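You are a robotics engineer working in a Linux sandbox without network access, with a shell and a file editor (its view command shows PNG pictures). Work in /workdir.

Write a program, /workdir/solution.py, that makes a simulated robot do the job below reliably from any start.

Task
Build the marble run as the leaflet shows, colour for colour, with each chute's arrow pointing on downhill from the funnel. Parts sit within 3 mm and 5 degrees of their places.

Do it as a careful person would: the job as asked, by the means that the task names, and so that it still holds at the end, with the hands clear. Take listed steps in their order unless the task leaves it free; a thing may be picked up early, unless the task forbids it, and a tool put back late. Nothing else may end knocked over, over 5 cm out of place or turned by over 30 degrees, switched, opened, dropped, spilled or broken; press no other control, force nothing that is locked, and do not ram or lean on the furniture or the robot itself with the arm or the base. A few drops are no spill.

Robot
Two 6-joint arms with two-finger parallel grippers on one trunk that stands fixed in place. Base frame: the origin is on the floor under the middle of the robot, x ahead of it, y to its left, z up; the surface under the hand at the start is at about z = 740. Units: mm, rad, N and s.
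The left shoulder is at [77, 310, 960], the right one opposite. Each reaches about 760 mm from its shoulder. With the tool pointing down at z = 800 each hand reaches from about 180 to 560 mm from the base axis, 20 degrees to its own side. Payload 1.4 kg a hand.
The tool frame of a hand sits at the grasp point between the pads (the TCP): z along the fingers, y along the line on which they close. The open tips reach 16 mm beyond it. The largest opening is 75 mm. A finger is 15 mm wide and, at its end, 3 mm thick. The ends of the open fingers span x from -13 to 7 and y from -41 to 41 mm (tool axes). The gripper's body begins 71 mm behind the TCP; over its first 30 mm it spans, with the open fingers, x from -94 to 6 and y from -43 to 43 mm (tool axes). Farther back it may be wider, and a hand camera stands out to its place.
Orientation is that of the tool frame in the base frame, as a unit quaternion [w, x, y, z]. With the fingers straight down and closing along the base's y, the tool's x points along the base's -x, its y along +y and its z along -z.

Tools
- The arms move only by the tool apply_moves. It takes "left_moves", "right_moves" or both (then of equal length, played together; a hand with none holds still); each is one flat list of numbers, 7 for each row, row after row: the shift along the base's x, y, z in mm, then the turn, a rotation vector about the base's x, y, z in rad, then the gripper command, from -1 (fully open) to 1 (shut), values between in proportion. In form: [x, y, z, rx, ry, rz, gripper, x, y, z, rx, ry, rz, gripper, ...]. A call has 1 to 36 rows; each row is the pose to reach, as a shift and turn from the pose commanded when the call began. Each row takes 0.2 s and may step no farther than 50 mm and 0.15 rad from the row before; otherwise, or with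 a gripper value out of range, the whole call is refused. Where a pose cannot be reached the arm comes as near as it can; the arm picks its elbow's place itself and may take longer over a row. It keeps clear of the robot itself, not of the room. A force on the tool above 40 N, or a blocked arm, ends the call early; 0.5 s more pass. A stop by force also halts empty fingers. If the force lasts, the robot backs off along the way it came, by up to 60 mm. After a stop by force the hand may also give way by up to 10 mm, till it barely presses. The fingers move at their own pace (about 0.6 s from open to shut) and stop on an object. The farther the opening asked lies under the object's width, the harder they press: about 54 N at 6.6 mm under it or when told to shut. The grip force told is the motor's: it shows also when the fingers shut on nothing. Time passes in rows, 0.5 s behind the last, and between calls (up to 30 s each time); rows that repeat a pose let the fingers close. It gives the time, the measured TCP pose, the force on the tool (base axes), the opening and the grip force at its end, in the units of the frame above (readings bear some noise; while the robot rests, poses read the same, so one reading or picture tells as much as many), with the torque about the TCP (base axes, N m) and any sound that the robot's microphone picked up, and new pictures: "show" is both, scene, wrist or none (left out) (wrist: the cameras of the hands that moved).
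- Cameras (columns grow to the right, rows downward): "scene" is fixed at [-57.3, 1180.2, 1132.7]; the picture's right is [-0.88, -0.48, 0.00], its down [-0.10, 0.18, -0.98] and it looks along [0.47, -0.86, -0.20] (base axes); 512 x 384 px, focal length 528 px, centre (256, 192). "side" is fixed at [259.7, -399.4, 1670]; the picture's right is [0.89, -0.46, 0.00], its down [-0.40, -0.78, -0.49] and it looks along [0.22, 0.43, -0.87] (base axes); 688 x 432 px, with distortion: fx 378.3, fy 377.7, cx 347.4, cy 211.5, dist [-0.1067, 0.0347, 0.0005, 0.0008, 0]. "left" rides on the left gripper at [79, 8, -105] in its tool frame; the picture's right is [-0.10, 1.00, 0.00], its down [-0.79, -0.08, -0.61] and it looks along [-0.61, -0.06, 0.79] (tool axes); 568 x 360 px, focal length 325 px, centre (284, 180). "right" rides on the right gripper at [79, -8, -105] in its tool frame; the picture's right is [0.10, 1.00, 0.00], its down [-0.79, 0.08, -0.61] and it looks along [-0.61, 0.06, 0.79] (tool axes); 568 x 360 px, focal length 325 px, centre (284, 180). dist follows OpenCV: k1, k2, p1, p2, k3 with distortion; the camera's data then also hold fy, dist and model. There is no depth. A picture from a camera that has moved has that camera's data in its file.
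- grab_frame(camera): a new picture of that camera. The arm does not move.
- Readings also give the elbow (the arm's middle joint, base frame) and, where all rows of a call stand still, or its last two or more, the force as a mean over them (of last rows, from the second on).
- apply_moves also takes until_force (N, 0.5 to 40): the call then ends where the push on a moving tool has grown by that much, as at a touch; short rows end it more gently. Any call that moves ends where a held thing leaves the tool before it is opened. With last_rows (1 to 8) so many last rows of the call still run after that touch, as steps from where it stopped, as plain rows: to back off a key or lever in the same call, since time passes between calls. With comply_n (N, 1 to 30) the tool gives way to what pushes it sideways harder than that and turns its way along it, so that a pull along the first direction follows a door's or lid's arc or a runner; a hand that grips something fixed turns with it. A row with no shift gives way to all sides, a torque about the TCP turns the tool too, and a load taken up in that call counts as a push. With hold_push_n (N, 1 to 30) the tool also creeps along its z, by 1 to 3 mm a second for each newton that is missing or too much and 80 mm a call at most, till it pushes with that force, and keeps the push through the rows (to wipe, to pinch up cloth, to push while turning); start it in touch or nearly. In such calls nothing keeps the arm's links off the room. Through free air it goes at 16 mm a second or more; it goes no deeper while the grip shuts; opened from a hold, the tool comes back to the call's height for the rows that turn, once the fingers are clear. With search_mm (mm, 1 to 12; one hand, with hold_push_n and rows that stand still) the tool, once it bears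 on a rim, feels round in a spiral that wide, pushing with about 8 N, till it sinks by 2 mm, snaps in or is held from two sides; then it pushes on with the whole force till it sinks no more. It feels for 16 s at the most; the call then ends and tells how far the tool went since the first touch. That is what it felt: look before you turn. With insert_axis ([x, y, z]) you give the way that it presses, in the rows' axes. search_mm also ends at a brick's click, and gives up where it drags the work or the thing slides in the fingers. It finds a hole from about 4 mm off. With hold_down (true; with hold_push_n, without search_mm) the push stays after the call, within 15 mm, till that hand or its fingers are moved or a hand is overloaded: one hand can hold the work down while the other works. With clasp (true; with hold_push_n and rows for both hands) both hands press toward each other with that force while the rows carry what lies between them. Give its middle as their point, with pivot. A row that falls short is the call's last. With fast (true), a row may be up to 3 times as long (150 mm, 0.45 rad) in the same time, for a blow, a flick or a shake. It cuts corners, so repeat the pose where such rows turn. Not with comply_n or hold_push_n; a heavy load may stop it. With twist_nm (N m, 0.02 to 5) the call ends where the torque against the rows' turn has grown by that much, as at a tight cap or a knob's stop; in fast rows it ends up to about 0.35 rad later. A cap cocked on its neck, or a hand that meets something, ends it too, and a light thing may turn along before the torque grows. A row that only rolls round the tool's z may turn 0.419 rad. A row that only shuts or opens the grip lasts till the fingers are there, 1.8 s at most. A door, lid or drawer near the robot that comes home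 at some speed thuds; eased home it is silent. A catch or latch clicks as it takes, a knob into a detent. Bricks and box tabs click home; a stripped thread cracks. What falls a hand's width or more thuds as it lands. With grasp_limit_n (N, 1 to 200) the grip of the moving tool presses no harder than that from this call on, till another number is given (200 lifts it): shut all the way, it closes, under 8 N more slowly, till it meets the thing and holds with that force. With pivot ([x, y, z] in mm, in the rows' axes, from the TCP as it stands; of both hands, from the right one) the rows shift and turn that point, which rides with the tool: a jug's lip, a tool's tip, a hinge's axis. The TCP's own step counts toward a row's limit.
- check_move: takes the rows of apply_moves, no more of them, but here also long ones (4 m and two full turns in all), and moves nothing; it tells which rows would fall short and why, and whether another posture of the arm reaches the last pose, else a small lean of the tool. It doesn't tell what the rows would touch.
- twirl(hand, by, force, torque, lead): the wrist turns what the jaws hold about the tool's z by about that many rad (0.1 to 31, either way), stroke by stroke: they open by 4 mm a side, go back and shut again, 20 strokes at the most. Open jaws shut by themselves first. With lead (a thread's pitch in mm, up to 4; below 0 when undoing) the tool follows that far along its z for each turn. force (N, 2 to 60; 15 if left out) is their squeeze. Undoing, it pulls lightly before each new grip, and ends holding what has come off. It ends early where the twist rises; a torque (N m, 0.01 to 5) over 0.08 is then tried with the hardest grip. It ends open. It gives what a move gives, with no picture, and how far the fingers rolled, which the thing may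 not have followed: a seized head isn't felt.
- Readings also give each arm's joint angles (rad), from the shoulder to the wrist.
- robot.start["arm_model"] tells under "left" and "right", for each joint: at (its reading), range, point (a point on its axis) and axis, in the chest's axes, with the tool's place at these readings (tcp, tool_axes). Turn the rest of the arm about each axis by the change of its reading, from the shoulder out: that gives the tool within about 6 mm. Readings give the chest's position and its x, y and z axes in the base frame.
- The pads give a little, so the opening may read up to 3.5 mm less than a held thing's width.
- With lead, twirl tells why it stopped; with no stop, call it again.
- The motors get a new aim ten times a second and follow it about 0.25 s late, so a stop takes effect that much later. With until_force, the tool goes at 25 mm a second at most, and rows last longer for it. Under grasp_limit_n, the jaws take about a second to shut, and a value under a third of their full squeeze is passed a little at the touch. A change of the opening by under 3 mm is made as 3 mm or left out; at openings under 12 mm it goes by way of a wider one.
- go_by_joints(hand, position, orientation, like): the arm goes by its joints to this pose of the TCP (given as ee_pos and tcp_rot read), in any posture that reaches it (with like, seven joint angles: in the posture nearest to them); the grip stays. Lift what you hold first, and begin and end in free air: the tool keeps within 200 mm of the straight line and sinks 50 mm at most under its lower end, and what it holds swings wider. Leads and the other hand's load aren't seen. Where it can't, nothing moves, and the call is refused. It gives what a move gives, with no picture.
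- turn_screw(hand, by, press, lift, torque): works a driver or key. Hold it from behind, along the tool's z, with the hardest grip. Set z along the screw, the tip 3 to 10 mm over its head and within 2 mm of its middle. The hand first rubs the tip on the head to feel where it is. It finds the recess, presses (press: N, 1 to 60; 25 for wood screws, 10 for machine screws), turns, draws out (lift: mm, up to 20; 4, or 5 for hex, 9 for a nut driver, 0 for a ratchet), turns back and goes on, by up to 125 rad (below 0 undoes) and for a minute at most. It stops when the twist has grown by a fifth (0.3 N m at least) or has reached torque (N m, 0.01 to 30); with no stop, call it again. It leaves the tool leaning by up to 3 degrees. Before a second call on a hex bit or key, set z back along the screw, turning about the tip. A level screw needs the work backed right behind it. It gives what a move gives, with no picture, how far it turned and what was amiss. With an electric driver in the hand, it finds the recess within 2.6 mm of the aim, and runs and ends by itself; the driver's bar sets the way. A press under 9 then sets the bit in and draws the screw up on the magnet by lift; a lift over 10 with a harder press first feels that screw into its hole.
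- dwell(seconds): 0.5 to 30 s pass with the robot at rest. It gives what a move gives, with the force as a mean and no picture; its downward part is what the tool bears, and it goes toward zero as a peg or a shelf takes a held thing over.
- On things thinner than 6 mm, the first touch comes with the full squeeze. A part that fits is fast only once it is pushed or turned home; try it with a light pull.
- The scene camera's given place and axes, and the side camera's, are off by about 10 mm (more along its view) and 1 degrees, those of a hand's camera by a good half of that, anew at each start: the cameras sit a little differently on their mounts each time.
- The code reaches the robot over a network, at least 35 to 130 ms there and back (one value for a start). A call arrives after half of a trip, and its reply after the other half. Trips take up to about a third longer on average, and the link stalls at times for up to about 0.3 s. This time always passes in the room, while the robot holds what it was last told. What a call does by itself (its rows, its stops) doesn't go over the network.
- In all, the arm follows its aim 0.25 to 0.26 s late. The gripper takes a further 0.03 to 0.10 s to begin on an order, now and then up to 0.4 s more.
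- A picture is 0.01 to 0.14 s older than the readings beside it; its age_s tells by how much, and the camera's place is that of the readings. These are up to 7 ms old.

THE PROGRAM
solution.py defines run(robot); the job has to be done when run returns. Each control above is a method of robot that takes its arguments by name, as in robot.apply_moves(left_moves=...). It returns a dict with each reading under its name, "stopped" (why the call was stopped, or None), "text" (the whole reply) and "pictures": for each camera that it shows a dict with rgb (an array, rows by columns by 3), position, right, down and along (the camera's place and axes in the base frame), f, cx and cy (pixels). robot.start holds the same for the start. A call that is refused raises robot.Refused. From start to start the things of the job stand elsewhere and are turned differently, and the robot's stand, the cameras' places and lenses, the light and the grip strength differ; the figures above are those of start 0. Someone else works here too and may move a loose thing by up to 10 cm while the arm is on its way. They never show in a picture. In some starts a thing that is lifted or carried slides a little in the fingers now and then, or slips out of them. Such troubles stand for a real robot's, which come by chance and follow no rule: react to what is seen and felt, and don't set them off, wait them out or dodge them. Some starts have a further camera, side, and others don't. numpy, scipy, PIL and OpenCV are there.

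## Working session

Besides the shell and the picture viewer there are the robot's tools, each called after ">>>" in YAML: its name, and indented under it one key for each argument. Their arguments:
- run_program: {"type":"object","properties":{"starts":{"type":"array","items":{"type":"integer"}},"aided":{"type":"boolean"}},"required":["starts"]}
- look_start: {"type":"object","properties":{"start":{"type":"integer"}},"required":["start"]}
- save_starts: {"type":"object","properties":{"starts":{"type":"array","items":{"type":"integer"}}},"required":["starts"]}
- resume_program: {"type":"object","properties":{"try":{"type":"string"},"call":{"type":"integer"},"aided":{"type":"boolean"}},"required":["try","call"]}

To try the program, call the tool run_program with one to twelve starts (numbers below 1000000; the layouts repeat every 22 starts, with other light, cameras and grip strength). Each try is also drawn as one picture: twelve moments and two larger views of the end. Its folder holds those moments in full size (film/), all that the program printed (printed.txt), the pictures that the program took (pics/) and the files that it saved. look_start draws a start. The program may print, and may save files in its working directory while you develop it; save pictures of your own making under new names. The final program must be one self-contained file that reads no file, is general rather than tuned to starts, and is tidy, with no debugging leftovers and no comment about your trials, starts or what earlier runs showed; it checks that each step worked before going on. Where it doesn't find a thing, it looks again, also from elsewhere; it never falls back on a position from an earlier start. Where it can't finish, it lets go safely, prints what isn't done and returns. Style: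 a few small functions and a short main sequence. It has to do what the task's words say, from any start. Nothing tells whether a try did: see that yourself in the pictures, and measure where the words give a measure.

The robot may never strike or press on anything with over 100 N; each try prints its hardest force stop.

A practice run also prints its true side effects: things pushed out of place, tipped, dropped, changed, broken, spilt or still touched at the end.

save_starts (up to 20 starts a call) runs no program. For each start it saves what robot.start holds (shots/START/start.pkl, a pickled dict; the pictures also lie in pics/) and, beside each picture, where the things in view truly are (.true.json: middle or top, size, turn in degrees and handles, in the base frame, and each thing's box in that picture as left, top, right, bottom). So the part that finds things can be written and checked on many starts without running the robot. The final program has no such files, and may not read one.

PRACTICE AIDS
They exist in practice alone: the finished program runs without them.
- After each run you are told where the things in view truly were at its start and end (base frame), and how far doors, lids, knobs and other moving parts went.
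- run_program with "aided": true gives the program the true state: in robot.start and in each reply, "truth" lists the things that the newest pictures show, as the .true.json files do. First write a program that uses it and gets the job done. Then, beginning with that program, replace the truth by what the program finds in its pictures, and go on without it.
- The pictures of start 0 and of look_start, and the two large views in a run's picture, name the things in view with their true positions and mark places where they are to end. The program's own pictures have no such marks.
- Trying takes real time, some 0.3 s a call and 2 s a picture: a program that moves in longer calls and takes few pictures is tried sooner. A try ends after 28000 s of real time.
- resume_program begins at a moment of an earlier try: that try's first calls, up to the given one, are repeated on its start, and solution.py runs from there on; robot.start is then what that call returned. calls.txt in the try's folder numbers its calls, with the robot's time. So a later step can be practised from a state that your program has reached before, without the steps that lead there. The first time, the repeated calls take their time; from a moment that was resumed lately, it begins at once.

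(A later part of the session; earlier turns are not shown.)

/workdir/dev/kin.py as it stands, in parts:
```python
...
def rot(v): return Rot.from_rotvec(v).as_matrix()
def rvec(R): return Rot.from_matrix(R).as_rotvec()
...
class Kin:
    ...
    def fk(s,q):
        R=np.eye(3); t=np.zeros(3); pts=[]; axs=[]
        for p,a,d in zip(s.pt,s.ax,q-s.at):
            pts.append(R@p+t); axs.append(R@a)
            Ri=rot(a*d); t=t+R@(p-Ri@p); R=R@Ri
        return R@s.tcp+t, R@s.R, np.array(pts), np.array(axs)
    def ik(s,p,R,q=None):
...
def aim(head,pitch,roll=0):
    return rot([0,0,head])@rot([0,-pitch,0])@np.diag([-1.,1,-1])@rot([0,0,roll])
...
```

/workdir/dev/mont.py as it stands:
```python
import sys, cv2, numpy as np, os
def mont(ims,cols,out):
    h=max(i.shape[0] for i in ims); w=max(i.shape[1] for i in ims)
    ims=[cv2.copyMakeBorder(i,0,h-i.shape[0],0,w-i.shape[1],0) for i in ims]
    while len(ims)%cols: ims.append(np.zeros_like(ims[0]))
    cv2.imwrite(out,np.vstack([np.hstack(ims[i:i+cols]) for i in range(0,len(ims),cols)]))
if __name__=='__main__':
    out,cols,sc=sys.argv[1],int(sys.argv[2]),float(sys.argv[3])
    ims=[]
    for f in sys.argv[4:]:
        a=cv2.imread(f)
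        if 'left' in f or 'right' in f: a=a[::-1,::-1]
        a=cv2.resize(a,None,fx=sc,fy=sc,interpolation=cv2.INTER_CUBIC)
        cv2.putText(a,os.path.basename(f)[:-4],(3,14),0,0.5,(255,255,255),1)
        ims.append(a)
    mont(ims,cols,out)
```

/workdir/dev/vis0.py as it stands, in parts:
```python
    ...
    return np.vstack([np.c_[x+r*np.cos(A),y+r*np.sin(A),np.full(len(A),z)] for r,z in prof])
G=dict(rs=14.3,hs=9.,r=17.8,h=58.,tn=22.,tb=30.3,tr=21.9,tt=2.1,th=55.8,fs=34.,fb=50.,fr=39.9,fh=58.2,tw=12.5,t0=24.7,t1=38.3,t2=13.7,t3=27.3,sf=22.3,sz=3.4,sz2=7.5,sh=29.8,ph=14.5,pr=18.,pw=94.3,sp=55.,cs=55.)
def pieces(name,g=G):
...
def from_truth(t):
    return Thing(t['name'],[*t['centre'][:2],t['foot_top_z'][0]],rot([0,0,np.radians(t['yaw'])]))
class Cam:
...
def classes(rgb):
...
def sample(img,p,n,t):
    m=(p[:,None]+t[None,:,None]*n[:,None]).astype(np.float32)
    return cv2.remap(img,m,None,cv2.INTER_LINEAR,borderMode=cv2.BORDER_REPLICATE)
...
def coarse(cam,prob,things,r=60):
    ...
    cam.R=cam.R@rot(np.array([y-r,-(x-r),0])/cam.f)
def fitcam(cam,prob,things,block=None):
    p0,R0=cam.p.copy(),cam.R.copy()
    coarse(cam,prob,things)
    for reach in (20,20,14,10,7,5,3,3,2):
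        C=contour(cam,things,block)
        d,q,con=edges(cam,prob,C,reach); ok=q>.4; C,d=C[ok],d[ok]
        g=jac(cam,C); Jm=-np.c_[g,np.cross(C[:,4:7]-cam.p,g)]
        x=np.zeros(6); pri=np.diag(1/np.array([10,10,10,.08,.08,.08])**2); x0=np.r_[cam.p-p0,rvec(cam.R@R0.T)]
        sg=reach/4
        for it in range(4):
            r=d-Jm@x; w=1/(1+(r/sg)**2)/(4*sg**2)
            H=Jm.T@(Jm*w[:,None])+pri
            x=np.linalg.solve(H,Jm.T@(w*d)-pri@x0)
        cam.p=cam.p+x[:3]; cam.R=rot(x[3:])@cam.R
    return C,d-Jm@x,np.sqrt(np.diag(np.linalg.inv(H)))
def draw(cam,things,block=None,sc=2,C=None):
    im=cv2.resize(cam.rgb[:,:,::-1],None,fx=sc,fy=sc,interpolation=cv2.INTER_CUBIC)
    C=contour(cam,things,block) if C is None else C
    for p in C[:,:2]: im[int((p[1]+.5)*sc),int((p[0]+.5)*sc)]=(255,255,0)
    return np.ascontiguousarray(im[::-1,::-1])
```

```bash
cd /workdir && cat > dev/k1.py <<'E'
import sys; sys.path.insert(0,'dev')
from kin import *
import glob
np.set_printoptions(precision=2,suppress=True,linewidth=200)
for run in sorted(glob.glob('runs/004*')):
  L=pickle.load(open(run+'/log.pkl','rb'))
  for h in ('right',):
    k=Kin(L[0][2],h); X=[];Y=[];X2=[]
    for e in L[1:]:
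        if len(e)<4: continue
        o=e[2]; q=np.array(o[h+'_joint angles'])[J]
        qq=o[h+'_tcp_rot']; R=Rot.from_quat([*qq[1:],qq[0]]).as_matrix()
        q=k.ik(np.array(o[h+'_ee_pos']),R,q)[0]; qc=k.ik(*e[3],q)[0]
        p,R,pts,axs=k.fk(q); Jm=np.vstack([np.cross(axs,p-pts).T/1000,axs.T])
        X.append(-np.linalg.inv(Jm.T)*(qc-q)); Y.append(np.r_[o.get(h+'_mean force',o[h+'_wrist_force']),o[h+'_ft_torque']])
        X2.append(-np.linalg.pinv(Jm[:3].T)*(qc-q))
        if len(X)<30 and run[-1]=='0': print((qc-q)*1000,Y[-1],Jm.T@Y[-1],e[0])
    X=np.array(X);Y=np.array(Y);X2=np.array(X2)
    for A,b in ((X[:,:3],Y[:,:3]),(X[:,3:],Y[:,3:]),(X2,Y[:,:3])):
        A=A.reshape(-1,6); b=b.ravel(); K=np.linalg.lstsq(A,b,rcond=None)[0]; print(K,np.std(b),np.std(b-A@K))
E
python3 dev/k1.py
```

```text
[ 0.87 -0.    0.    0.    0.   -1.13] [0.3  0.4  0.7  0.   0.01 0.  ] [ 0.08 -0.19 -0.24 -0.06 -0.06  0.02] go_by_joints:
[  5.53  20.07 -24.26  -3.7   -9.02  -6.26] [-13.5   -7.5    0.1    0.02   0.04  -0.12] [-0.74  1.17  3.8   3.01  0.24  0.06] apply_moves:
[  5.14  21.69 -26.71  -0.31  -9.54  -5.93] [-7.53 -4.01  0.3  -0.01  0.06 -0.06] [-0.31  0.54  2.05  1.67  0.11  0.03] dwell:
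[  3.69  19.09 -22.84  12.31  -8.97  -6.16] [-10.2   -4.8   -1.1    0.05  -0.08  -0.11] [-0.1   1.42  3.07  2.24  0.08  0.08] apply_moves:
[  1.32  18.84 -16.47  10.78  -8.78  -5.99] [-13.9   -6.1    0.2    0.06  -0.09  -0.06] [ 0.21  0.89  3.41  2.77 -0.03  0.07] apply_moves:
[  1.54  14.77 -11.96  10.35  -8.59  -5.87] [-10.2   -5.3   -0.8    0.07  -0.05  -0.1 ] [-0.38  1.26  2.93  2.25  0.13  0.08] apply_moves:
[ 0.27 13.57 -5.46  5.07 -9.53 -6.73] [-14.2   -6.1   -1.4    0.05  -0.11  -0.14] [0.19 1.87 3.99 3.05 0.02 0.11] apply_moves:
[ -1.7   16.79 -14.1    8.74 -10.59  -8.23] [-10.8   -5.1   -1.4    0.03  -0.06  -0.1 ] [-0.12  1.68  3.22  2.44  0.08  0.07] apply_moves:
[ -1.48   3.83   9.29  -1.71 -10.44  -8.07] [ 2.5   2.    2.3  -0.05  0.06 -0.08] [ 0.39 -1.57 -1.56 -0.87 -0.05  0.07] apply_moves:
[ 0.71 -9.86  6.13 -9.62 -7.27 -5.44] [ 5.4   2.    0.9  -0.04  0.07 -0.07] [-0.38 -0.95 -1.65 -1.17  0.14  0.02] apply_moves:
[  0.68 -21.73  15.29 -14.64  -9.97  -5.28] [ 8.7   5.   -1.1   0.    0.02 -0.07] [ 0.43 -0.21 -1.99 -1.79 -0.09  0.09] apply_moves:
[  3.35 -23.5   10.7  -13.83  -6.01  -2.24] [15.6   6.7  -1.   -0.03  0.15  0.  ] [-0.39 -0.81 -3.69 -3.06  0.07  0.  ] apply_moves:
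[  3.59 -28.49  21.74 -19.89  -5.79  -2.12] [ 8.8   3.3  -0.7  -0.03  0.03  0.01] [-0.49 -0.4  -2.03 -1.71  0.13 -0.05] apply_moves:
[  3.97 -27.23  19.3  -19.66  -4.87  -0.53] [10.1   4.5  -0.7  -0.01  0.1   0.03] [-0.16 -0.5  -2.44 -1.99 -0.   -0.01] apply_moves:
[  5.41 -29.13  19.92 -17.37  -1.05   1.85] [12.1   5.2   0.1  -0.06  0.12  0.  ] [-0.34 -1.14 -3.28 -2.48  0.09 -0.02] apply_moves:
[  6.09 -23.4    9.25 -12.61   0.26   4.06] [ 7.6   3.4  -0.7  -0.02  0.06  0.01] [-0.14 -0.29 -1.83 -1.48  0.02 -0.01] apply_moves:
[  4.16 -25.9   15.32 -17.72   1.89   3.53] [ 8.3   3.6  -1.3  -0.02  0.05  0.  ] [-0.25 -0.01 -1.81 -1.55  0.06 -0.01] apply_moves:
[  6.27 -25.93  16.77 -19.13   3.46   4.93] [ 5.8   1.9  -2.5   0.01 -0.01  0.04] [-0.47  0.9  -0.64 -0.85  0.1  -0.06] apply_moves:
[  2.1   -2.84 -10.25   0.02  -0.24   3.92] [-4.3  -3.8  -0.3   0.02 -0.04 -0.03] [-0.97  0.61  1.5   1.08  0.28 -0.05] apply_moves:
[-1.34 19.96 -8.22  9.22 -4.76 -0.37] [-8.1  -4.4  -0.6   0.05 -0.11 -0.01] [-0.27  0.88  2.35  1.72  0.08 -0.02] apply_moves:
[ -3.84  17.04 -17.37  11.37  -7.27  -3.26] [-7.3  -3.6  -1.    0.05 -0.07 -0.03] [-0.07  1.13  2.27  1.63  0.03  0.03] apply_moves:
[-6.83 16.55 -8.12  5.63 -7.93 -5.49] [-15.7   -5.9   -0.7    0.05  -0.13  -0.13] [ 0.81  1.49  4.03  3.16 -0.14  0.14] apply_moves:
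[ -1.98 -20.23  14.76  -8.43  -6.82  -1.98] [ 6.2   3.3  -0.3  -0.02  0.03  0.  ] [ 0.17 -0.4  -1.59 -1.29 -0.05  0.01] apply_moves:
[  0.76 -14.23   2.44  -1.29  -1.25   3.03] [ 3.2   1.7  -0.1   0.02 -0.02 -0.01] [ 0.07 -0.28 -0.89 -0.72 -0.02  0.02] apply_moves:
[  3.99  -6.86 -11.11   4.91   1.17   5.17] [-0.5  -0.4  -1.4   0.01 -0.07  0.04] [-0.05  0.83  0.64  0.26  0.01 -0.05] apply_moves:
[  4.97  -1.06 -12.52   5.35   6.41   8.6 ] [-0.4  -1.1  -0.2   0.   -0.02  0.11] [-0.39  0.17  0.27  0.18  0.06 -0.12] apply_moves:
[  3.     4.95 -10.86   6.82   5.42   8.09] [-10.9   -6.8   -2.     0.04  -0.09   0.07] [-0.68  2.14  3.78  2.67  0.16 -0.11] apply_moves:
[ 4.14 10.21 -7.92  3.01  5.58  9.69] [-6.4  -3.9  -1.2   0.03 -0.03  0.11] [-0.26  1.26  2.21  1.58  0.01 -0.09] apply_moves:
[ 1.18  4.1   3.95 -2.38  5.16  6.9 ] [-1.1  -1.1   0.6   0.01 -0.03  0.08] [-0.23 -0.28  0.08  0.16  0.03 -0.08] apply_moves:
[38.6  56.85 40.1   9.38  6.29 10.86] 4.30074484129335 1.9944543679034308
[-6.5  -0.54  0.29  3.29  4.43  8.08] 0.06212521116647144 0.03490041936245112
[ 50.72  57.25 197.     5.28  11.38 157.32] 4.30074484129335 2.431505486995907
[59.93 57.85 37.92  8.85 -2.93 -1.84] 4.53735036951069 2.423314391710945
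[-0.97 -0.45 -0.45  4.04  3.13  7.97] 0.06390315211530657 0.034092357025162785
[  94.2    59.57  199.44    3.47  -14.64 -263.3 ] 4.53735036951069 2.731832105217384
```

```bash
cd /workdir && cat > dev/lib1.py <<'E'
# ---------------- experiment helpers
np.set_printoptions(precision=1,suppress=True,linewidth=200)
FING=np.array([[-48.3,1.8,-33.6],[-6.4,-0.3,13.7],[4.7,0.2,15.4],[5.5,2.4,15.2],[5.7,7.3,-12.3],[5.8,23.7,-51.8]])
def nominal(h):
    s=1 if h=='left' else -1
    R=Rot.from_matrix(np.c_[[-.1*s,.995,0],[-.787,-.08*s,-.611],[-.608,-.0615*s,.791]]).as_matrix()
    return np.array([79,7.8*s,-104.7]),R
def fpts(gap,s,n=(24,3,2,10,18)):
    P=[];T=[];F=FING
    for i,k in enumerate(n):
        if gap<20 and i<2: continue
        f=(np.arange(k)+.5)/k
        P.append(F[i]+f[:,None]*(F[i+1]-F[i])); T.append(np.tile(F[i+1]-F[i],(k,1)))
    P=np.vstack(P)+[0,gap/2,0]; T=np.vstack(T)
    return P*[1,s,1],T*[1,s,1]
def proj(X,p,R):
    Y=(X-p)@R; return np.array([283.5,179.5])+324.8*Y[:,:2]/Y[:,2:]
def grad(rgb):
    a=cv2.GaussianBlur(np.sqrt(rgb.astype(np.float32)/255),(0,0),1.0)
    return cv2.Sobel(a,-1,1,0)/8,cv2.Sobel(a,-1,0,1)/8
def fmodel(gap,p,R):
    X,T=map(np.vstack,zip(fpts(gap,1),fpts(gap,-1)))
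    u=proj(X,p,R); t=proj(X+.01*T,p,R)-u; t/=np.linalg.norm(t,axis=1)[:,None]
    return X,u,np.c_[t[:,1],-t[:,0]]
def calibrate(h,shots):
    from scipy.optimize import least_squares
    p0,R0=nominal(h); shots=[(g,grad(a)) for g,a in shots]; best=(0,None)
    sh=np.mgrid[-14:14.1:.7,-14:14.1:.7].reshape(2,-1).T
    for dz in range(-20,21,2):
        sc=0
        for gap,g in shots:
            X,u,n=fmodel(gap,p0,R0); Y=((X-p0)@R0)[None]-np.c_[sh,np.full(len(sh),dz)][:,None]
            m=(np.array([283.5,179.5])+324.8*Y[...,:2]/Y[...,2:]).astype(np.float32)
            e=np.linalg.norm(cv2.remap(g[0],m,None,1)*n[None,:,0,None]+cv2.remap(g[1],m,None,1)*n[None,:,1,None],axis=2)
            sc=sc+(e/(e+.02)).mean(1)
        i=np.argmax(sc)
        if sc[i]>best[0]: best=(sc[i],R0@np.r_[sh[i],dz])
    x=np.r_[best[1],0,0,0]
    for reach in (4,2.5,2.5):
        obs=[]
        for gap,g in shots:
            X,u,n=fmodel(gap,p0+x[:3],R0@rot(x[3:])); t=np.arange(-reach,reach+.01,.25)
            e=np.linalg.norm(sample(g[0],u,n,t)*n[:,0,None,None]+sample(g[1],u,n,t)*n[:,1,None,None],axis=2)
            w=np.maximum(e-.7*e.max(1,keepdims=True),0); d=(w*t).sum(1)/(w.sum(1)+1e-9)
            obs.append((X,u+d[:,None]*n,n,e.max(1)/(e.max(1)+.02)))
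        def rs(x):
            r=np.concatenate([((proj(X,p0+x[:3],R0@rot(x[3:]))-u)*n).sum(1)*w for X,u,n,w in obs])/.5
            return np.r_[np.sign(r)*np.sqrt(np.log1p(r*r))/2,x[:3]/6,x[3:]/.01]
        x=least_squares(rs,x,x_scale=[1,1,1,.005,.005,.005],max_nfev=15).x
    print(h,'mount',x[:3],np.degrees(x[3:]),'score %.2f'%(best[0]/len(shots)))
    return p0+x[:3],R0@rot(x[3:])
def fmask(gap,mp,mR):
    m=np.zeros((360,568),np.uint8)
    for s in (1,-1):
        P=(np.vstack([FING,[[5.8,23.7,-64],[-70,2,-64]]])+[0,gap/2,0])*[1,s,1]
        cv2.fillPoly(m,[np.round(proj(P,mp,mR)).astype(np.int32)],1)
    cv2.fillPoly(m,[np.round(proj(np.array([[9,-70,-62],[9,70,-62],[-60,70,-66],[-60,-70,-66.]]),mp,mR)).astype(np.int32)],1)
    return cv2.dilate(m,np.ones((7,7),np.uint8))
D=np.radians
DB=np.array([5,20,12,11,8,7])/1000
KP=np.array([80,80,80,10,10,10.])
def quat(R):
    q=Rot.from_matrix(R).as_quat(); return [float(q[3]),*map(float,q[:3])]
class Rec:
    def __init__(s,robot):
        s.r=robot; s.log=[('start',{},robot.start)]; s.last=robot.start; s.truth=[]; s.note(robot.start)
    def note(s,o):
        for t in o.get('truth',[]):
            same=[u for u in s.truth if u['name']==t['name']]
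            if t['name'] in ('red column','blue column','pink turret'): same=[u for u in same if np.linalg.norm(np.subtract(u['centre'],t['centre']))<30]
            for u in same: s.truth.remove(u)
            s.truth.append(t)
    def call(s,name,**kw):
        out=getattr(s.r,name)(**kw); s.log.append((name,kw,out)); s.note(out)
        if 'left_ee_pos' in out: s.last=out
        return out
    def save(s): pickle.dump(s.log,open('log.pkl','wb'))
    def find(s,name,near=(0,0)): return min([t for t in s.truth if t['name']==name],key=lambda t:np.hypot(t['centre'][0]-near[0],t['centre'][1]-near[1]))
class Arm:
    def __init__(s,r,h,g=-1):
        s.r=r; s.h=h; s.k=Kin(r.log[0][2],h); s.g=g; s.sync(); s.E=(np.zeros(3),np.eye(3)); s.held=None; s.n=0
    def pose(s):
        q=s.r.last[s.h+'_tcp_rot']; return np.array(s.r.last[s.h+'_ee_pos']),Rot.from_quat([*q[1:],q[0]]).as_matrix()
    def q(s): return s.k.ik(*s.pose(),np.array(s.r.last[s.h+'_joint angles'])[J])[0]
    def sync(s):
        p,R=s.pose(); s.qc=s.q()
        s.r.call('go_by_joints',hand=s.h,position=[float(v) for v in p],orientation=quat(R))
    def rows(s,qs,**kw):
        p0,R0=s.k.fk(s.qc)[:2]; rows=[]
        for q in qs:
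            p,R=s.k.fk(q)[:2]; rows+=[*(p-p0),*rvec(R@R0.T),s.g]
        o=s.r.call('apply_moves',**{s.h+'_moves':[float(v) for v in rows]},**kw); s.qc=qs[-1]; s.r.log[-1]+=(s.qc,)
        extra=[l for l in o['text'].split('\n') if not l.startswith(('time','left_','right_','chest','left joints','right joints'))]
        if extra or o['stopped']: print('  !',o['stopped'],extra)
        return o
    def true(s):
        p,R=s.pose(); return p+s.E[0],s.E[1]@R
    def target(s,p,R):
        q,e=s.k.ik(np.array(p,float)-s.E[0],s.E[1].T@R,s.q())
        if e>1 or q[2]<.33: print('  unreachable',p,e,q)
        return q
    def line(s,p,R,step=35,hold=0,**kw):
        p0,R0=s.true(); w=rvec(R@R0.T); p=np.array(p,float)
        n=max(1,int(np.ceil(max(np.linalg.norm(p-p0)/step,np.linalg.norm(w)/0.11))))
        qs=[]; q=s.q(); lag=s.qc-q
        for i in range(1,n+1):
            qn=s.k.ik(p0+(p-p0)*i/n-s.E[0],s.E[1].T@rot(w*i/n)@R0,q)[0]
            lag=np.clip(lag+(qn-q)*5,-DB,DB); q=qn; qs.append(q+lag)
        return s.rows(qs+qs[-1:]*hold,**kw)
    def settle(s,p,R,tol=1.,n=4):
        qt=s.target(p,R)
        for i in range(n):
            q=s.q(); e=qt-q; pp,RR=s.true()
            print('    settle',pp-p,np.degrees(rvec(RR@R.T)),'e',e*1000,'lag',(s.qc-q)*1000)
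            if np.linalg.norm(pp-p)<tol: return
            lag=s.qc-q; go=np.abs(e)>.0015
            lag=np.where(go,np.sign(e)*np.maximum(DB,lag*np.sign(e)),lag*.5)
            s.rows([np.where(go,qt,q)+lag]*2)
    def grip(s,g,**kw): s.g=g; return s.rows([s.qc]*4,**kw)
    def look(s,tag=''):
        o=s.r.call('grab_frame',camera=s.h); pic=o['pictures'][s.h]; cam=Cam(pic)
        p,R=s.true(); cam.p=p+R@s.mp; cam.R=R@s.mR
        tr=[t for t in o['truth'] if t['name'].split()[-1] in ('column','turret','funnel','chute','base')]
        s.seen=tr; things=[from_truth(t) for t in tr if t['tilt']<2 and not (t['name']==s.held and np.linalg.norm(np.array(t['centre'])-p)<70)]
        block=fmask(s.r.last[s.h+'_finger_gap'],s.mp,s.mR)
        C,res,sd=fitcam(cam,classes(cam.rgb),things,block)
        Rt=cam.R@s.mR.T; pt=cam.p-Rt@s.mp; pr,Rr=s.pose(); s.E=(pt-pr,Rt@Rr.T)
        print('  look',tag,'tcp',pt,'moved by',pt-p,'E',s.E[0],np.degrees(rvec(s.E[1])),len(C),'mad %.2f'%np.median(abs(res)))
        s.n+=1; cv2.imwrite('v_%s_%02d.png'%(s.h[0],s.n),draw(cam,[from_truth(t) for t in tr],block,1))
    def head(s,p): return np.arctan2(p[1]-s.k.pt[0][1],p[0]-s.k.pt[0][0])
    def calib(s):
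        st=s.r.log[0][2]; o=s.r.call('grab_frame',camera=s.h)
        s.mp,s.mR=calibrate(s.h,[(st[s.h+'_finger_gap'],st['pictures'][s.h]['rgb']),(s.r.last[s.h+'_finger_gap'],o['pictures'][s.h]['rgb'])])
    def part(s):
        p,R=s.true(); t=min([t for t in s.seen if t['name']==s.held],key=lambda t:np.linalg.norm(np.array(t['centre'])-p))
        return t
    def state(s,tag=''):
        o=s.r.last; h=s.h
        print('  ',tag,'t',o['time'],'tcp',s.true()[0],'F',o[h+'_wrist_force'],'T',o[h+'_ft_torque'],'gap',o[h+'_finger_gap'],o[h+'_grasp_force'],'lag',(s.qc-s.q())*1000)
    def jt(s,F,at,q=None):
        p,R,pts,axs=s.k.fk(s.q() if q is None else q); return np.cross(axs,p+at-pts)@(s.E[1].T@np.array(F,float))/1000/KP
def socket(r,c):
    b=r.find('marble run base'); x,y=dict(red=(-55,55),blue=(55,55),yellow=(55,-55),green=(-55,-55))[c]
    return np.array([*b['centre'][:2],770])+rot([0,0,D(b['yaw'])])@[x,y,0]
def short(t): return '%s %s yaw %s tilt %s z %s'%(t['name'],t['centre'],t['yaw'],t['tilt'],t['foot_top_z'])
Z=np.array([0,0,1.])
def pick(a,t,pitch,zg=40,at=(-6,0,-4),gap=58,dh=0,off=(0,0,0)):
    c=np.array([*t['centre'][:2],t['foot_top_z'][0]+zg])+off; R=aim(a.head(c)+dh,D(pitch)); p=c-R@at
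    a.g=1-2*gap/75
    a.line(p+100*Z,R,hold=2); a.look('over')
    a.line(p+55*Z,R,hold=1); a.look('near'); a.settle(p+55*Z,R,2,2)
    a.line(p,R,step=15); a.look('at'); a.settle(p,R,1.5)
    a.grip(1); a.state('gripped'); a.held=t['name']
    p,R=a.true(); a.line(p+100*Z,R,step=20,hold=1); a.look('lifted'); print('   held',short(a.part()))
E
cat > dev/mk.sh <<'E'
#!/bin/bash
cd /workdir; (sed '/^if __name__/,$d' dev/kin.py; sed '/^from kin/d' dev/vis0.py; cat dev/lib1.py dev/$1.py) > solution.py
E
cat > dev/e4.py <<'E'
def place(a,colour,pitch,off):
    r=a.r; s=socket(r,colour); R=aim(a.head(s),D(pitch))
    def foot():
        t=a.part(); return np.array([*t['centre'][:2],t['centre'][2]-29])
    p0,R0=a.true(); loc=R0.T@(foot()-p0)
    Rn=rot([0,0,a.head(s)-a.head(p0)])@R0
    a.line(s+50*Z-Rn@loc,Rn,hold=1); a.look('above'); s=socket(r,colour)+off
    p0,R0=a.true(); loc=R0.T@(foot()-p0); print('   held',short(a.part()),loc)
    a.line(s+8*Z-Rn@loc,Rn,step=10); a.settle(s+8*Z-Rn@loc,Rn,1); a.look('hover'); print('   held',short(a.part()),'socket',s)
    p0,R0=a.true(); loc=R0.T@(foot()-p0)
    a.settle(s+6*Z-Rn@loc,Rn,1)
    a.line(s-3*Z-Rn@loc,Rn,step=3); a.state('down'); a.look(); print('   held',short(a.part()),short(r.find('marble run base')))
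    q0=a.qc.copy()
    for F in (4,8,14,20):
        qt=a.target(s-10*Z-Rn@loc,Rn); lag=np.sign(qt-a.target(s-Rn@loc,Rn))*DB
        q=qt+lag+a.jt([0,0,-F],a.pose()[1]@loc,qt)
        a.rows([a.qc+(q-a.qc)*f for f in (.33,.67,1,1)]); a.state('push %d'%F); a.look(); print('   held',short(a.part()),short(r.find('marble run base')))
    q=a.q(); a.rows([a.qc+(qt-a.qc)*f for f in (.25,.5,.75,1,1)]); a.state('relaxed')
    a.grip(-.5); p,R=a.true(); a.line(p+70*Z,R,step=15); a.look('away'); print('   left',short(a.part()),short(r.find('marble run base'))); a.held=None
def run(robot):
    r=Rec(robot)
    try:
        a=Arm(r,'left'); a.line([420,280,1000],aim(0,D(20)),hold=2); a.calib(); a.look('survey')
        pick(a,r.find('green column'),35); place(a,'green',35,np.zeros(3))
    finally:
        r.save()
E
dev/mk.sh e4; python3 -c "import ast;ast.parse(open('/workdir/solution.py').read())"
```

```text
(no output)
```

>>> run_program:
  starts: [0]
  aided: true

```text
start 0: the program ran to its end; ended at 40 s after 41 calls; force stops 0; side effects: none; picture: runs/007_start0/film.png
truly, at the start (base frame, mm): marble run base middle [574.0, 42.0, 755.0], turned -95.0 degrees; red column middle [483.0, 208.0, 769.0], turned -56.0 degrees; red column middle [692.0, -102.0, 769.0], turned -77.0 degrees; red column middle [470.0, 402.0, 769.0], turned -125.0 degrees; blue column middle [470.0, -121.0, 769.0], turned -103.0 degrees; blue column middle [417.0, 285.0, 769.0], turned -98.0 degrees; yellow column middle [468.0, -290.0, 769.0], turned -98.0 degrees; green column middle [554.0, 213.0, 769.0], turned -90.0 degrees; orange chute middle [615.0, 252.0, 769.0], turned -82.0 degrees; purple chute middle [548.0, -204.0, 769.0], turned 96.0 degrees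; teal chute middle [619.0, -158.0, 769.0], turned -82.0 degrees; yellow funnel middle [713.0, 284.0, 768.0], turned -110.0 degrees; pink turret middle [478.0, -214.0, 768.0], turned -77.0 degrees; pink turret middle [493.0, 284.0, 768.0], turned -65.0 degrees; pink turret middle [740.0, -203.0, 768.0], turned -61.0 degrees
truly, at the end (base frame, mm): marble run base middle [572.0, 43.0, 755.0], turned -95.0 degrees; red column middle [483.0, 208.0, 769.0], turned -56.0 degrees; red column middle [692.0, -102.0, 769.0], turned -77.0 degrees; red column middle [470.0, 402.0, 769.0], turned -125.0 degrees; blue column middle [470.0, -121.0, 769.0], turned -103.0 degrees; blue column middle [417.0, 285.0, 769.0], turned -98.0 degrees; yellow column middle [468.0, -290.0, 769.0], turned -98.0 degrees; green column middle [523.0, 103.0, 789.0], turned -104.0 degrees; orange chute middle [615.0, 252.0, 769.0], turned -82.0 degrees; purple chute middle [548.0, -204.0, 769.0], turned 96.0 degrees; teal chute middle [619.0, -158.0, 769.0], turned -82.0 degrees; yellow funnel middle [713.0, 284.0, 768.0], turned -110.0 degrees; pink turret middle [478.0, -214.0, 768.0], turned -77.0 degrees; pink turret middle [493.0, 284.0, 768.0], turned -65.0 degrees; pink turret middle [740.0, -203.0, 768.0], turned -61.0 degrees; leaflet middle [923.0, 37.0, 873.0], turned -88.0 degrees
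  10.7   6.8   3.1   6. ]
    settle [0.  0.2 0.2] [-0.1 -0.  -0.2] e [ 1.5  1.1 -1.8  2.1  4.   2.1] lag [ -3.5 -11.  -13.8  -8.9  -4.    4.5]
   down t 28.2 tcp [522.8  99.3 798.3] F [0.7, -0.2, 3.1] T [0.03, 0.09, -0.08] gap 34.7 54.7 lag [ 1.3 17.1  2.   3.   7.7  6.2]
  look  tcp [522.8 100.8 796.2] moved by [ 0.   1.5 -2.1] E [-3.1  0.8 -3.4] [ 2.5 -3.4 -1.3] 608 mad 0.57
   held green column [523.0, 102.0, 793.0] yaw -103.0 tilt 1 z [764.0, 823.0] marble run base [574.0, 42.0, 755.0] yaw -95.0 tilt 0 z [740.0, 770.0]
   push 4 t 29.9 tcp [522.1 103.1 790.9] F [-5.7, 1.1, 7.8] T [0.01, -0.18, 0.12] gap 34.7 53.8 lag [ -2.   46.   10.9  44.7 -15.3  -2.9]
  look  tcp [522.  101.4 792.3] moved by [-0.2 -1.6  1.4] E [-3.2 -0.9 -2. ] [ 2.6 -3.4 -1.5] 631 mad 0.61
   held green column [522.0, 103.0, 789.0] yaw -104.0 tilt 1 z [760.0, 819.0] marble run base [572.0, 43.0, 755.0] yaw -95.0 tilt 0 z [740.0, 770.0]
   push 8 t 31.6 tcp [521.5 101.7 791.5] F [-5.1, 1.0, 11.6] T [0.11, -0.19, 0.16] gap 34.7 53.9 lag [ -3.2  68.7  36.1  72.5 -15.8  -1.8]
  look  tcp [522.1 101.5 792.1] moved by [ 0.6 -0.2  0.6] E [-2.6 -1.1 -1.4] [ 2.3 -3.7 -1.6] 629 mad 0.62
   held green column [522.0, 103.0, 789.0] yaw -104.0 tilt 1 z [760.0, 819.0] marble run base [572.0, 43.0, 755.0] yaw -95.0 tilt 0 z [740.0, 770.0]
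   push 14 t 33.2 tcp [520.  101.8 789.9] F [-2.7, 0.6, 15.4] T [0.07, -0.22, 0.1] gap 34.7 54.0 lag [ -0.7 102.9  60.8 131.2 -13.3   1.1]
  look  tcp [522.2 101.4 792.3] moved by [ 2.2 -0.4  2.4] E [-0.4 -1.5  1. ] [ 2.1 -4.1 -1.5] 632 mad 0.62
   held green column [522.0, 103.0, 789.0] yaw -104.0 tilt 2 z [760.0, 819.0] marble run base [572.0, 43.0, 755.0] yaw -95.0 tilt 0 z [740.0, 770.0]
   push 20 t 34.9 tcp [518.7 101.9 789.2] F [-1.3, 1.6, 22.6] T [0.15, -0.35, 0.1] gap 34.7 53.8 lag [  0.7 140.1  81.6 193.9 -15.5   2.7]
  look  tcp [522.3 101.5 792.2] moved by [ 3.5 -0.5  3. ] E [ 3.2 -1.9  4. ] [ 1.8 -4.6 -1.3] 633 mad 0.61
   held green column [522.0, 103.0, 789.0] yaw -104.0 tilt 1 z [760.0, 819.0] marble run base [572.0, 43.0, 755.0] yaw -95.0 tilt 0 z [740.0, 770.0]
   relaxed t 36.8 tcp [529.8  99.9 800.1] F [2.2, -1.4, 0.6] T [0.05, 0.04, 0.0] gap 34.7 54.4 lag [ 1.5  5.8 -3.   8.5  0.4  4.1]
  look away tcp [524.3 102.1 864.7] moved by [-4.   3.5 -5.7] E [-0.8  1.6 -1.6] [ 2.4 -1.  -1.7] 754 mad 0.53
   left green column [523.0, 103.0, 789.0] yaw -104.0 tilt 0 z [760.0, 818.0] marble run base [572.0, 43.0, 755.0] yaw -95.0 tilt 0 z [740.0, 770.0]
```

```bash
cd /workdir && cat runs/007_start0/printed.txt | head -60; cd runs/007_start0; python3 - <<'E'
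import sys; sys.path.insert(0,'/workdir/dev')
import cv2,glob
from mont import mont
mont([cv2.imread(f) for f in sorted(glob.glob('v_*.png'))][1:10],3,'/workdir/tmp/m.png')
E
```

```text
left mount [ 8.3 -0.6 -6.6] [-0.2  0.3 -0.9] score 0.84
  look survey tcp [417.3 278.5 996.6] moved by [-2.8  0.3  2.6] E [-2.8  0.3  2.6] [ 2.  -0.4 -2.2] 776 mad 0.56
  look over tcp [556.3 213.6 867.5] moved by [ 0.5  1.  -2.3] E [-2.3  1.3  0.2] [ 2.6 -0.6 -1.4] 554 mad 0.44
  look near tcp [549.1 212.6 825. ] moved by [-0.1 -1.9  0. ] E [-2.4 -0.6  0.3] [ 2.5 -0.7 -1.8] 680 mad 0.46
    settle [-2.3 -0.9 -3.3] [-0.   0.3 -0.3] e [-1.7 -2.  -9.2  6.   2.9  2. ] lag [-3.6 17.1  5.5 -9.7 -8.5 -8.8]
    settle [-1.3  0.7 -0.4] [0.2 0.3 0.3] e [-0.2  0.9 -0.7 -5.7 -4.3 -2.7] lag [ -5.2 -19.1 -12.7   5.3   3.7   4.3]
  look at tcp [549.  214.8 769. ] moved by [ 0.1 -0.4  0.5] E [-2.3 -1.   0.8] [ 2.6 -0.8 -1.9] 456 mad 0.46
    settle [-2.4  1.3 -4.3] [ 0.1  0.5 -0.1] e [ 2.1 -6.  -5.7  3.2  1.5  3.7] lag [-1.6 12.6  6.8 -8.2 -5.  -4.3]
    settle [-3.7 -0.3 -3. ] [ 0.3  0.8 -0. ] e [-2.5 -2.6 -2.4 -9.9 -2.4  0.3] lag [  2.5 -22.6 -14.4   1.1   5.6   7.3]
    settle [ 4.5 -0.1  4.9] [-0.2 -1.   0.1] e [ 1.2  5.5  5.6  5.9 -0.3 -0.7] lag [ -3.8 -17.2  -8.8  -5.1  -8.3   2.7]
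    settle [-4.3  0.  -4.7] [0.3 0.9 0.1] e [-2.  -5.6 -4.5 -6.7 -2.5 -1.3] lag [-5.1 14.4  7.5  4.3 -6.3  0.7]
   gripped t 16.5 tcp [557.6 212.5 777.3] F [2.6, -1.0, 0.4] T [0.0, 0.0, 0.01] gap 34.7 53.5 lag [ -3.7 -22.    3.1  -6.7  -4.5  -0.1]
  look lifted tcp [557.1 212.8 875.3] moved by [-0.5  0.2 -1.7] E [-2.8 -0.8 -0.8] [ 2.6 -0.8 -1.7] 499 mad 0.43
   held green column [556.0, 213.0, 869.0] yaw -90.0 tilt 1 z [840.0, 898.0]
  look above tcp [524.9 100.4 850.8] moved by [1.3 1.8 0.3] E [-1.5  1.  -0.5] [ 2.4 -1.4 -1.3] 713 mad 0.48
   held green column [524.0, 102.0, 845.0] yaw -103.0 tilt 1 z [816.0, 874.0] [21.7  1.4 27.2]
    settle [-2.7  0.5 -5.2] [0.3 0.8 0. ] e [-0.7 -9.5  0.3 -6.3  0.7 -1.3] lag [  3.7  10.5  12.3 -17.3  -4.9  -8.3]
    settle [ 0.4 -1.5 -2.7] [-0.1 -0.2 -0.2] e [-2.1 -6.5 -2.8 13.   0.9  0.1] lag [  0.5 -26.5   3.1  -4.3  -2.3  -2.8]
    settle [1.5 0.6 4.2] [-0.1 -0.2  0.1] e [ 2.4  6.4  6.4 -9.4  0.4  0.5] lag [ -2.6 -20.1  -5.6   1.6  -1.6  -0.9]
    settle [ 0.5 -1.7 -1.7] [-0.   0.  -0.3] e [-2.  -7.1  4.7  2.2  2.3  1.8] lag [ 3.  12.9 16.7 -8.8  1.1  0.8]
  look hover tcp [520.6 101.3 807.4] moved by [-1.5 -1.7 -0.8] E [-3.1 -0.7 -1.3] [ 2.5 -1.5 -1.6] 639 mad 0.52
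   held green column [520.0, 103.0, 802.0] yaw -103.0 tilt 0 z [772.0, 831.0] socket [524.  101.6 770. ]
    settle [-3.7  1.1 -3. ] [0.5 0.6 0. ] e [-2.6 -0.3 -7.2 -5.5 -5.4  0.6] lag [ -3.  -24.6  10.7   6.8   3.1   6. ]
    settle [0.  0.2 0.2] [-0.1 -0.  -0.2] e [ 1.5  1.1 -1.8  2.1  4.   2.1] lag [ -3.5 -11.  -13.8  -8.9  -4.    4.5]
   down t 28.2 tcp [522.8  99.3 798.3] F [0.7, -0.2, 3.1] T [0.03, 0.09, -0.08] gap 34.7 54.7 lag [ 1.3 17.1  2.   3.   7.7  6.2]
  look  tcp [522.8 100.8 796.2] moved by [ 0.   1.5 -2.1] E [-3.1  0.8 -3.4] [ 2.5 -3.4 -1.3] 608 mad 0.57
   held green column [523.0, 102.0, 793.0] yaw -103.0 tilt 1 z [764.0, 823.0] marble run base [574.0, 42.0, 755.0] yaw -95.0 tilt 0 z [740.0, 770.0]
   push 4 t 29.9 tcp [522.1 103.1 790.9] F [-5.7, 1.1, 7.8] T [0.01, -0.18, 0.12] gap 34.7 53.8 lag [ -2.   46.   10.9  44.7 -15.3  -2.9]
  look  tcp [522.  101.4 792.3] moved by [-0.2 -1.6  1.4] E [-3.2 -0.9 -2. ] [ 2.6 -3.4 -1.5] 631 mad 0.61
   held green column [522.0, 103.0, 789.0] yaw -104.0 tilt 1 z [760.0, 819.0] marble run base [572.0, 43.0, 755.0] yaw -95.0 tilt 0 z [740.0, 770.0]
   push 8 t 31.6 tcp [521.5 101.7 791.5] F [-5.1, 1.0, 11.6] T [0.11, -0.19, 0.16] gap 34.7 53.9 lag [ -3.2  68.7  36.1  72.5 -15.8  -1.8]
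  look  tcp [522.1 101.5 792.1] moved by [ 0.6 -0.2  0.6] E [-2.6 -1.1 -1.4] [ 2.3 -3.7 -1.6] 629 mad 0.62
   held green column [522.0, 103.0, 789.0] yaw -104.0 tilt 1 z [760.0, 819.0] marble run base [572.0, 43.0, 755.0] yaw -95.0 tilt 0 z [740.0, 770.0]
   push 14 t 33.2 tcp [520.  101.8 789.9] F [-2.7, 0.6, 15.4] T [0.07, -0.22, 0.1] gap 34.7 54.0 lag [ -0.7 102.9  60.8 131.2 -13.3   1.1]
  look  tcp [522.2 101.4 792.3] moved by [ 2.2 -0.4  2.4] E [-0.4 -1.5  1. ] [ 2.1 -4.1 -1.5] 632 mad 0.62
   held green column [522.0, 103.0, 789.0] yaw -104.0 tilt 2 z [760.0, 819.0] marble run base [572.0, 43.0, 755.0] yaw -95.0 tilt 0 z [740.0, 770.0]
   push 20 t 34.9 tcp [518.7 101.9 789.2] F [-1.3, 1.6, 22.6] T [0.15, -0.35, 0.1] gap 34.7 53.8 lag [  0.7 140.1  81.6 193.9 -15.5   2.7]
  look  tcp [522.3 101.5 792.2] moved by [ 3.5 -0.5  3. ] E [ 3.2 -1.9  4. ] [ 1.8 -4.6 -1.3] 633 mad 0.61
   held green column [522.0, 103.0, 789.0] yaw -104.0 tilt 1 z [760.0, 819.0] marble run base [572.0, 43.0, 755.0] yaw -95.0 tilt 0 z [740.0, 770.0]
   relaxed t 36.8 tcp [529.8  99.9 800.1] F [2.2, -1.4, 0.6] T [0.05, 0.04, 0.0] gap 34.7 54.4 lag [ 1.5  5.8 -3.   8.5  0.4  4.1]
  look away tcp [524.3 102.1 864.7] moved by [-4.   3.5 -5.7] E [-0.8  1.6 -1.6] [ 2.4 -1.  -1.7] 754 mad 0.53
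   left green column [523.0, 103.0, 789.0] yaw -104.0 tilt 0 z [760.0, 818.0] marble run base [572.0, 43.0, 755.0] yaw -95.0 tilt 0 z [740.0, 770.0]
```

View /workdir/tmp/m.png

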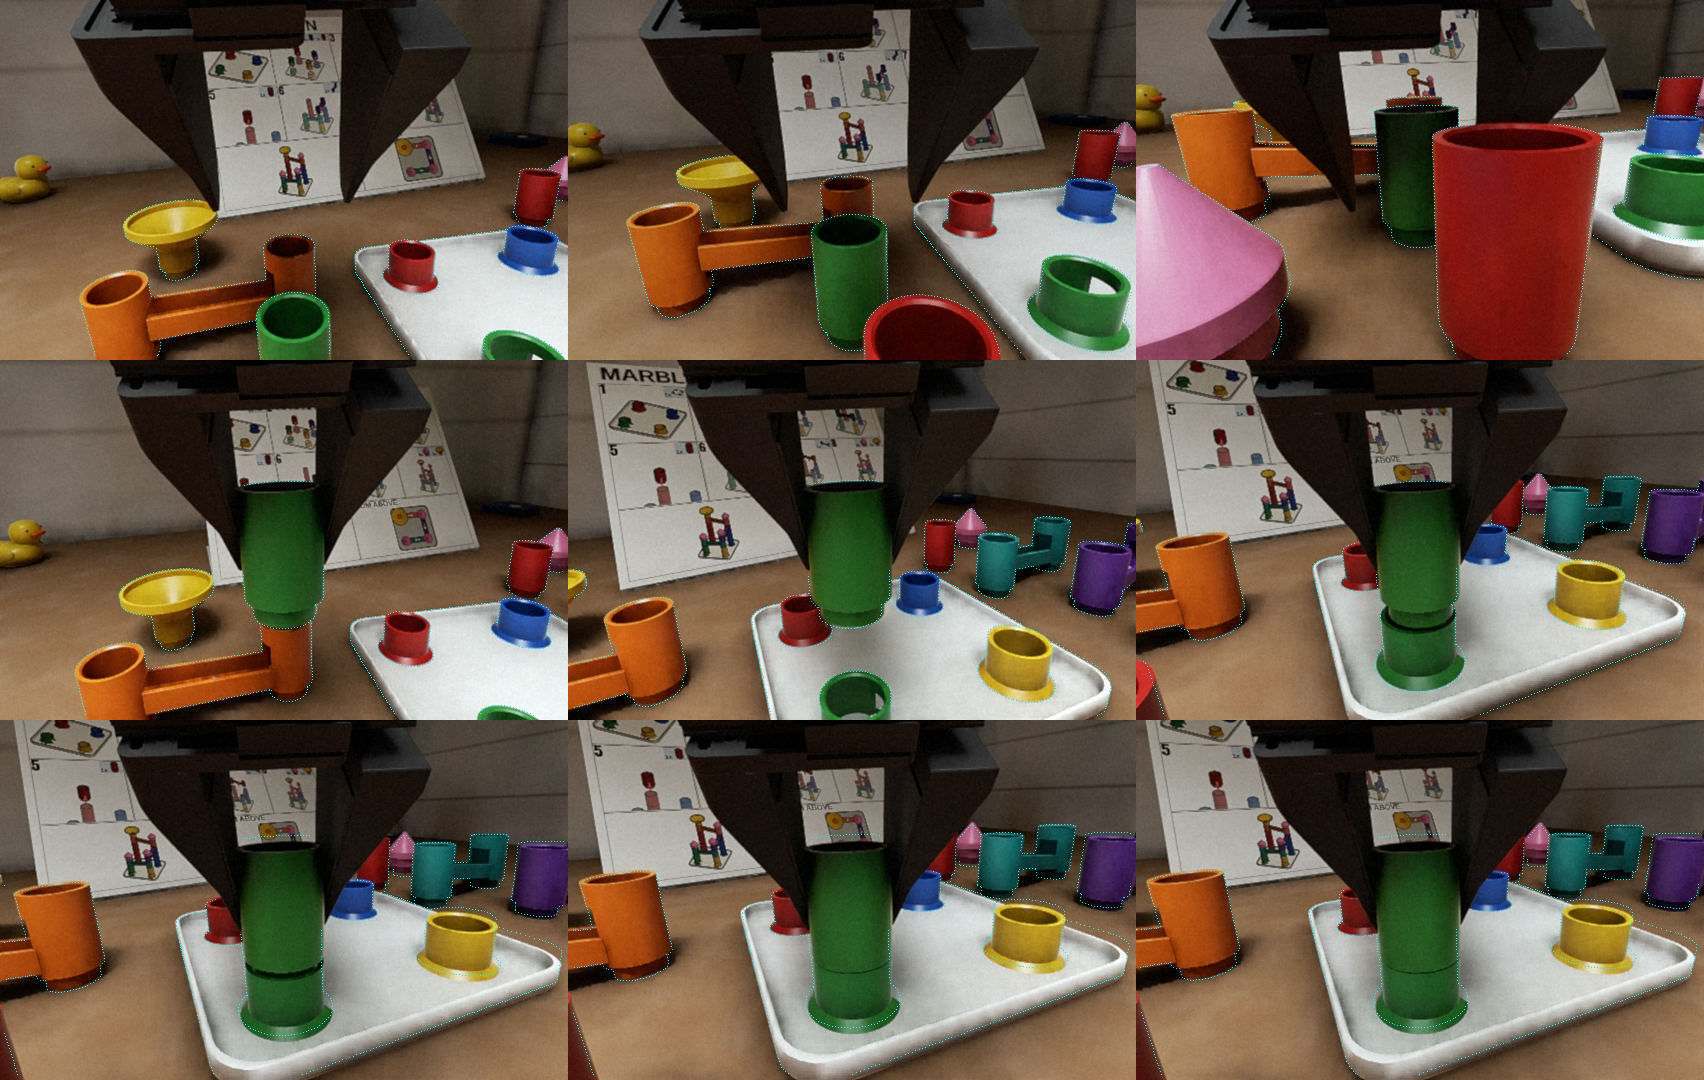

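```bash
cd /workdir && python3 - <<'E'
import re
s=open('dev/vis0.py').read()
s=s.replace("G=dict(rs=14.3,hs=9.,","G=dict(rs=14.3,hs=10.,").replace("def fitcam(cam,prob,things,block=None):","def fitcam(cam,prob,things,block=None,rough=True):").replace("    coarse(cam,prob,things)\n    for reach in (20,20,14,10,7,5,3,3,2):","    if rough: coarse(cam,prob,things)\n    for reach in (20,20,14,10,7,5,3,3,2)[0 if rough else 2:]:")
open('dev/vis0.py','w').write(s)
s=open('dev/lib1.py').read()
s=s.replace("if t['tilt']<2 and not (t['name']==s.held and np.linalg.norm(np.array(t['centre'])-p)<70)]","if t['tilt']<3]").replace("fitcam(cam,classes(cam.rgb),things,block)","fitcam(cam,classes(cam.rgb),things,block,s.n==0)")
s=s.replace("            print('    settle',pp-p,np.degrees(rvec(RR@R.T)),'e',e*1000,'lag',(s.qc-q)*1000)\n","")
s=s.replace("        print('  look',tag,'tcp'","        if tag: print('  look',tag,'tcp'")
s+='''
def fine(a,P,loc,n=3,tol=.6):
    """wrist-only correction of the xy of tool point loc"""
    for i in range(n):
        p,R=a.true(); e=(P-p-R@loc)[:2]
        if np.linalg.norm(e)<tol: break
        q=a.q(); pp,RR,pts,axs=a.k.fk(q); Jm=np.cross(axs,pp+RR@loc-pts)[3:5,:2].T
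        d=np.linalg.solve(Jm,e); lag=a.qc-q; qc=a.qc.copy()
        for j in (3,4):
            if abs(d[j-3])>.002: qc[j]=q[j]+d[j-3]+np.sign(d[j-3])*DB[j]*.8
        a.rows([qc]*2); p,R=a.true(); print('    fine',e,'->',(P-p-R@loc)[:2],'d',d*1000,(a.q()-q)*1000)
def foot(a):
    t=a.part(); return np.array([*t['centre'][:2],t['centre'][2]-t['size'][2]/2])
'''
open('dev/lib1.py','w').write(s)
E
cat > dev/e5.py <<'E'
def probe(a,colour,off):
    r=a.r; s=socket(r,colour)
    p0,R0=a.true(); loc=R0.T@(foot(a)-p0); Rn=a.Rn
    a.line(s+off+8*Z-Rn@loc,Rn,step=6); fine(a,s+off,loc); a.look(); s=socket(r,colour); h=foot(a)-s
    p0,R0=a.true(); loc=R0.T@(foot(a)-p0)
    a.line(p0-(h[2]+8)*Z,R0,step=3); a.look(); f=foot(a)-socket(r,colour); p,R=a.true()
    print('OFF',off[:2],'hover',h,'down',f,'tilt',a.part()['tilt'],'base moved',socket(r,colour)-s,'F',r.last[a.h+'_wrist_force'],'slip',R.T@(foot(a)-p)-loc)
    a.line(p+35*Z,R,step=6); a.look(); b=r.find('marble run base'); print('    up',foot(a)-s,short(b))
def run(robot):
    r=Rec(robot)
    try:
        a=Arm(r,'left'); a.line([420,280,1000],aim(0,D(20)),hold=2); a.calib(); a.look('survey')
        pick(a,r.find('green column'),35); s=socket(r,'green')
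        p0,R0=a.true(); loc=R0.T@(foot(a)-p0); a.Rn=rot([0,0,a.head(s)-a.head(p0)])@R0
        a.line(s+30*Z-a.Rn@loc,a.Rn,hold=1); a.look('above')
        for off in ((7,0),(-7,0),(0,7),(5,0),(-5,0),(0,5),(0,-5),(3.5,0),(-3.5,0),(0,3.5),(0,-3.5),(2,0),(0,2)): probe(a,'green',np.array([*off,0.]))
    finally:
        r.save()
E
dev/mk.sh e5
```

```text
(no output)
```

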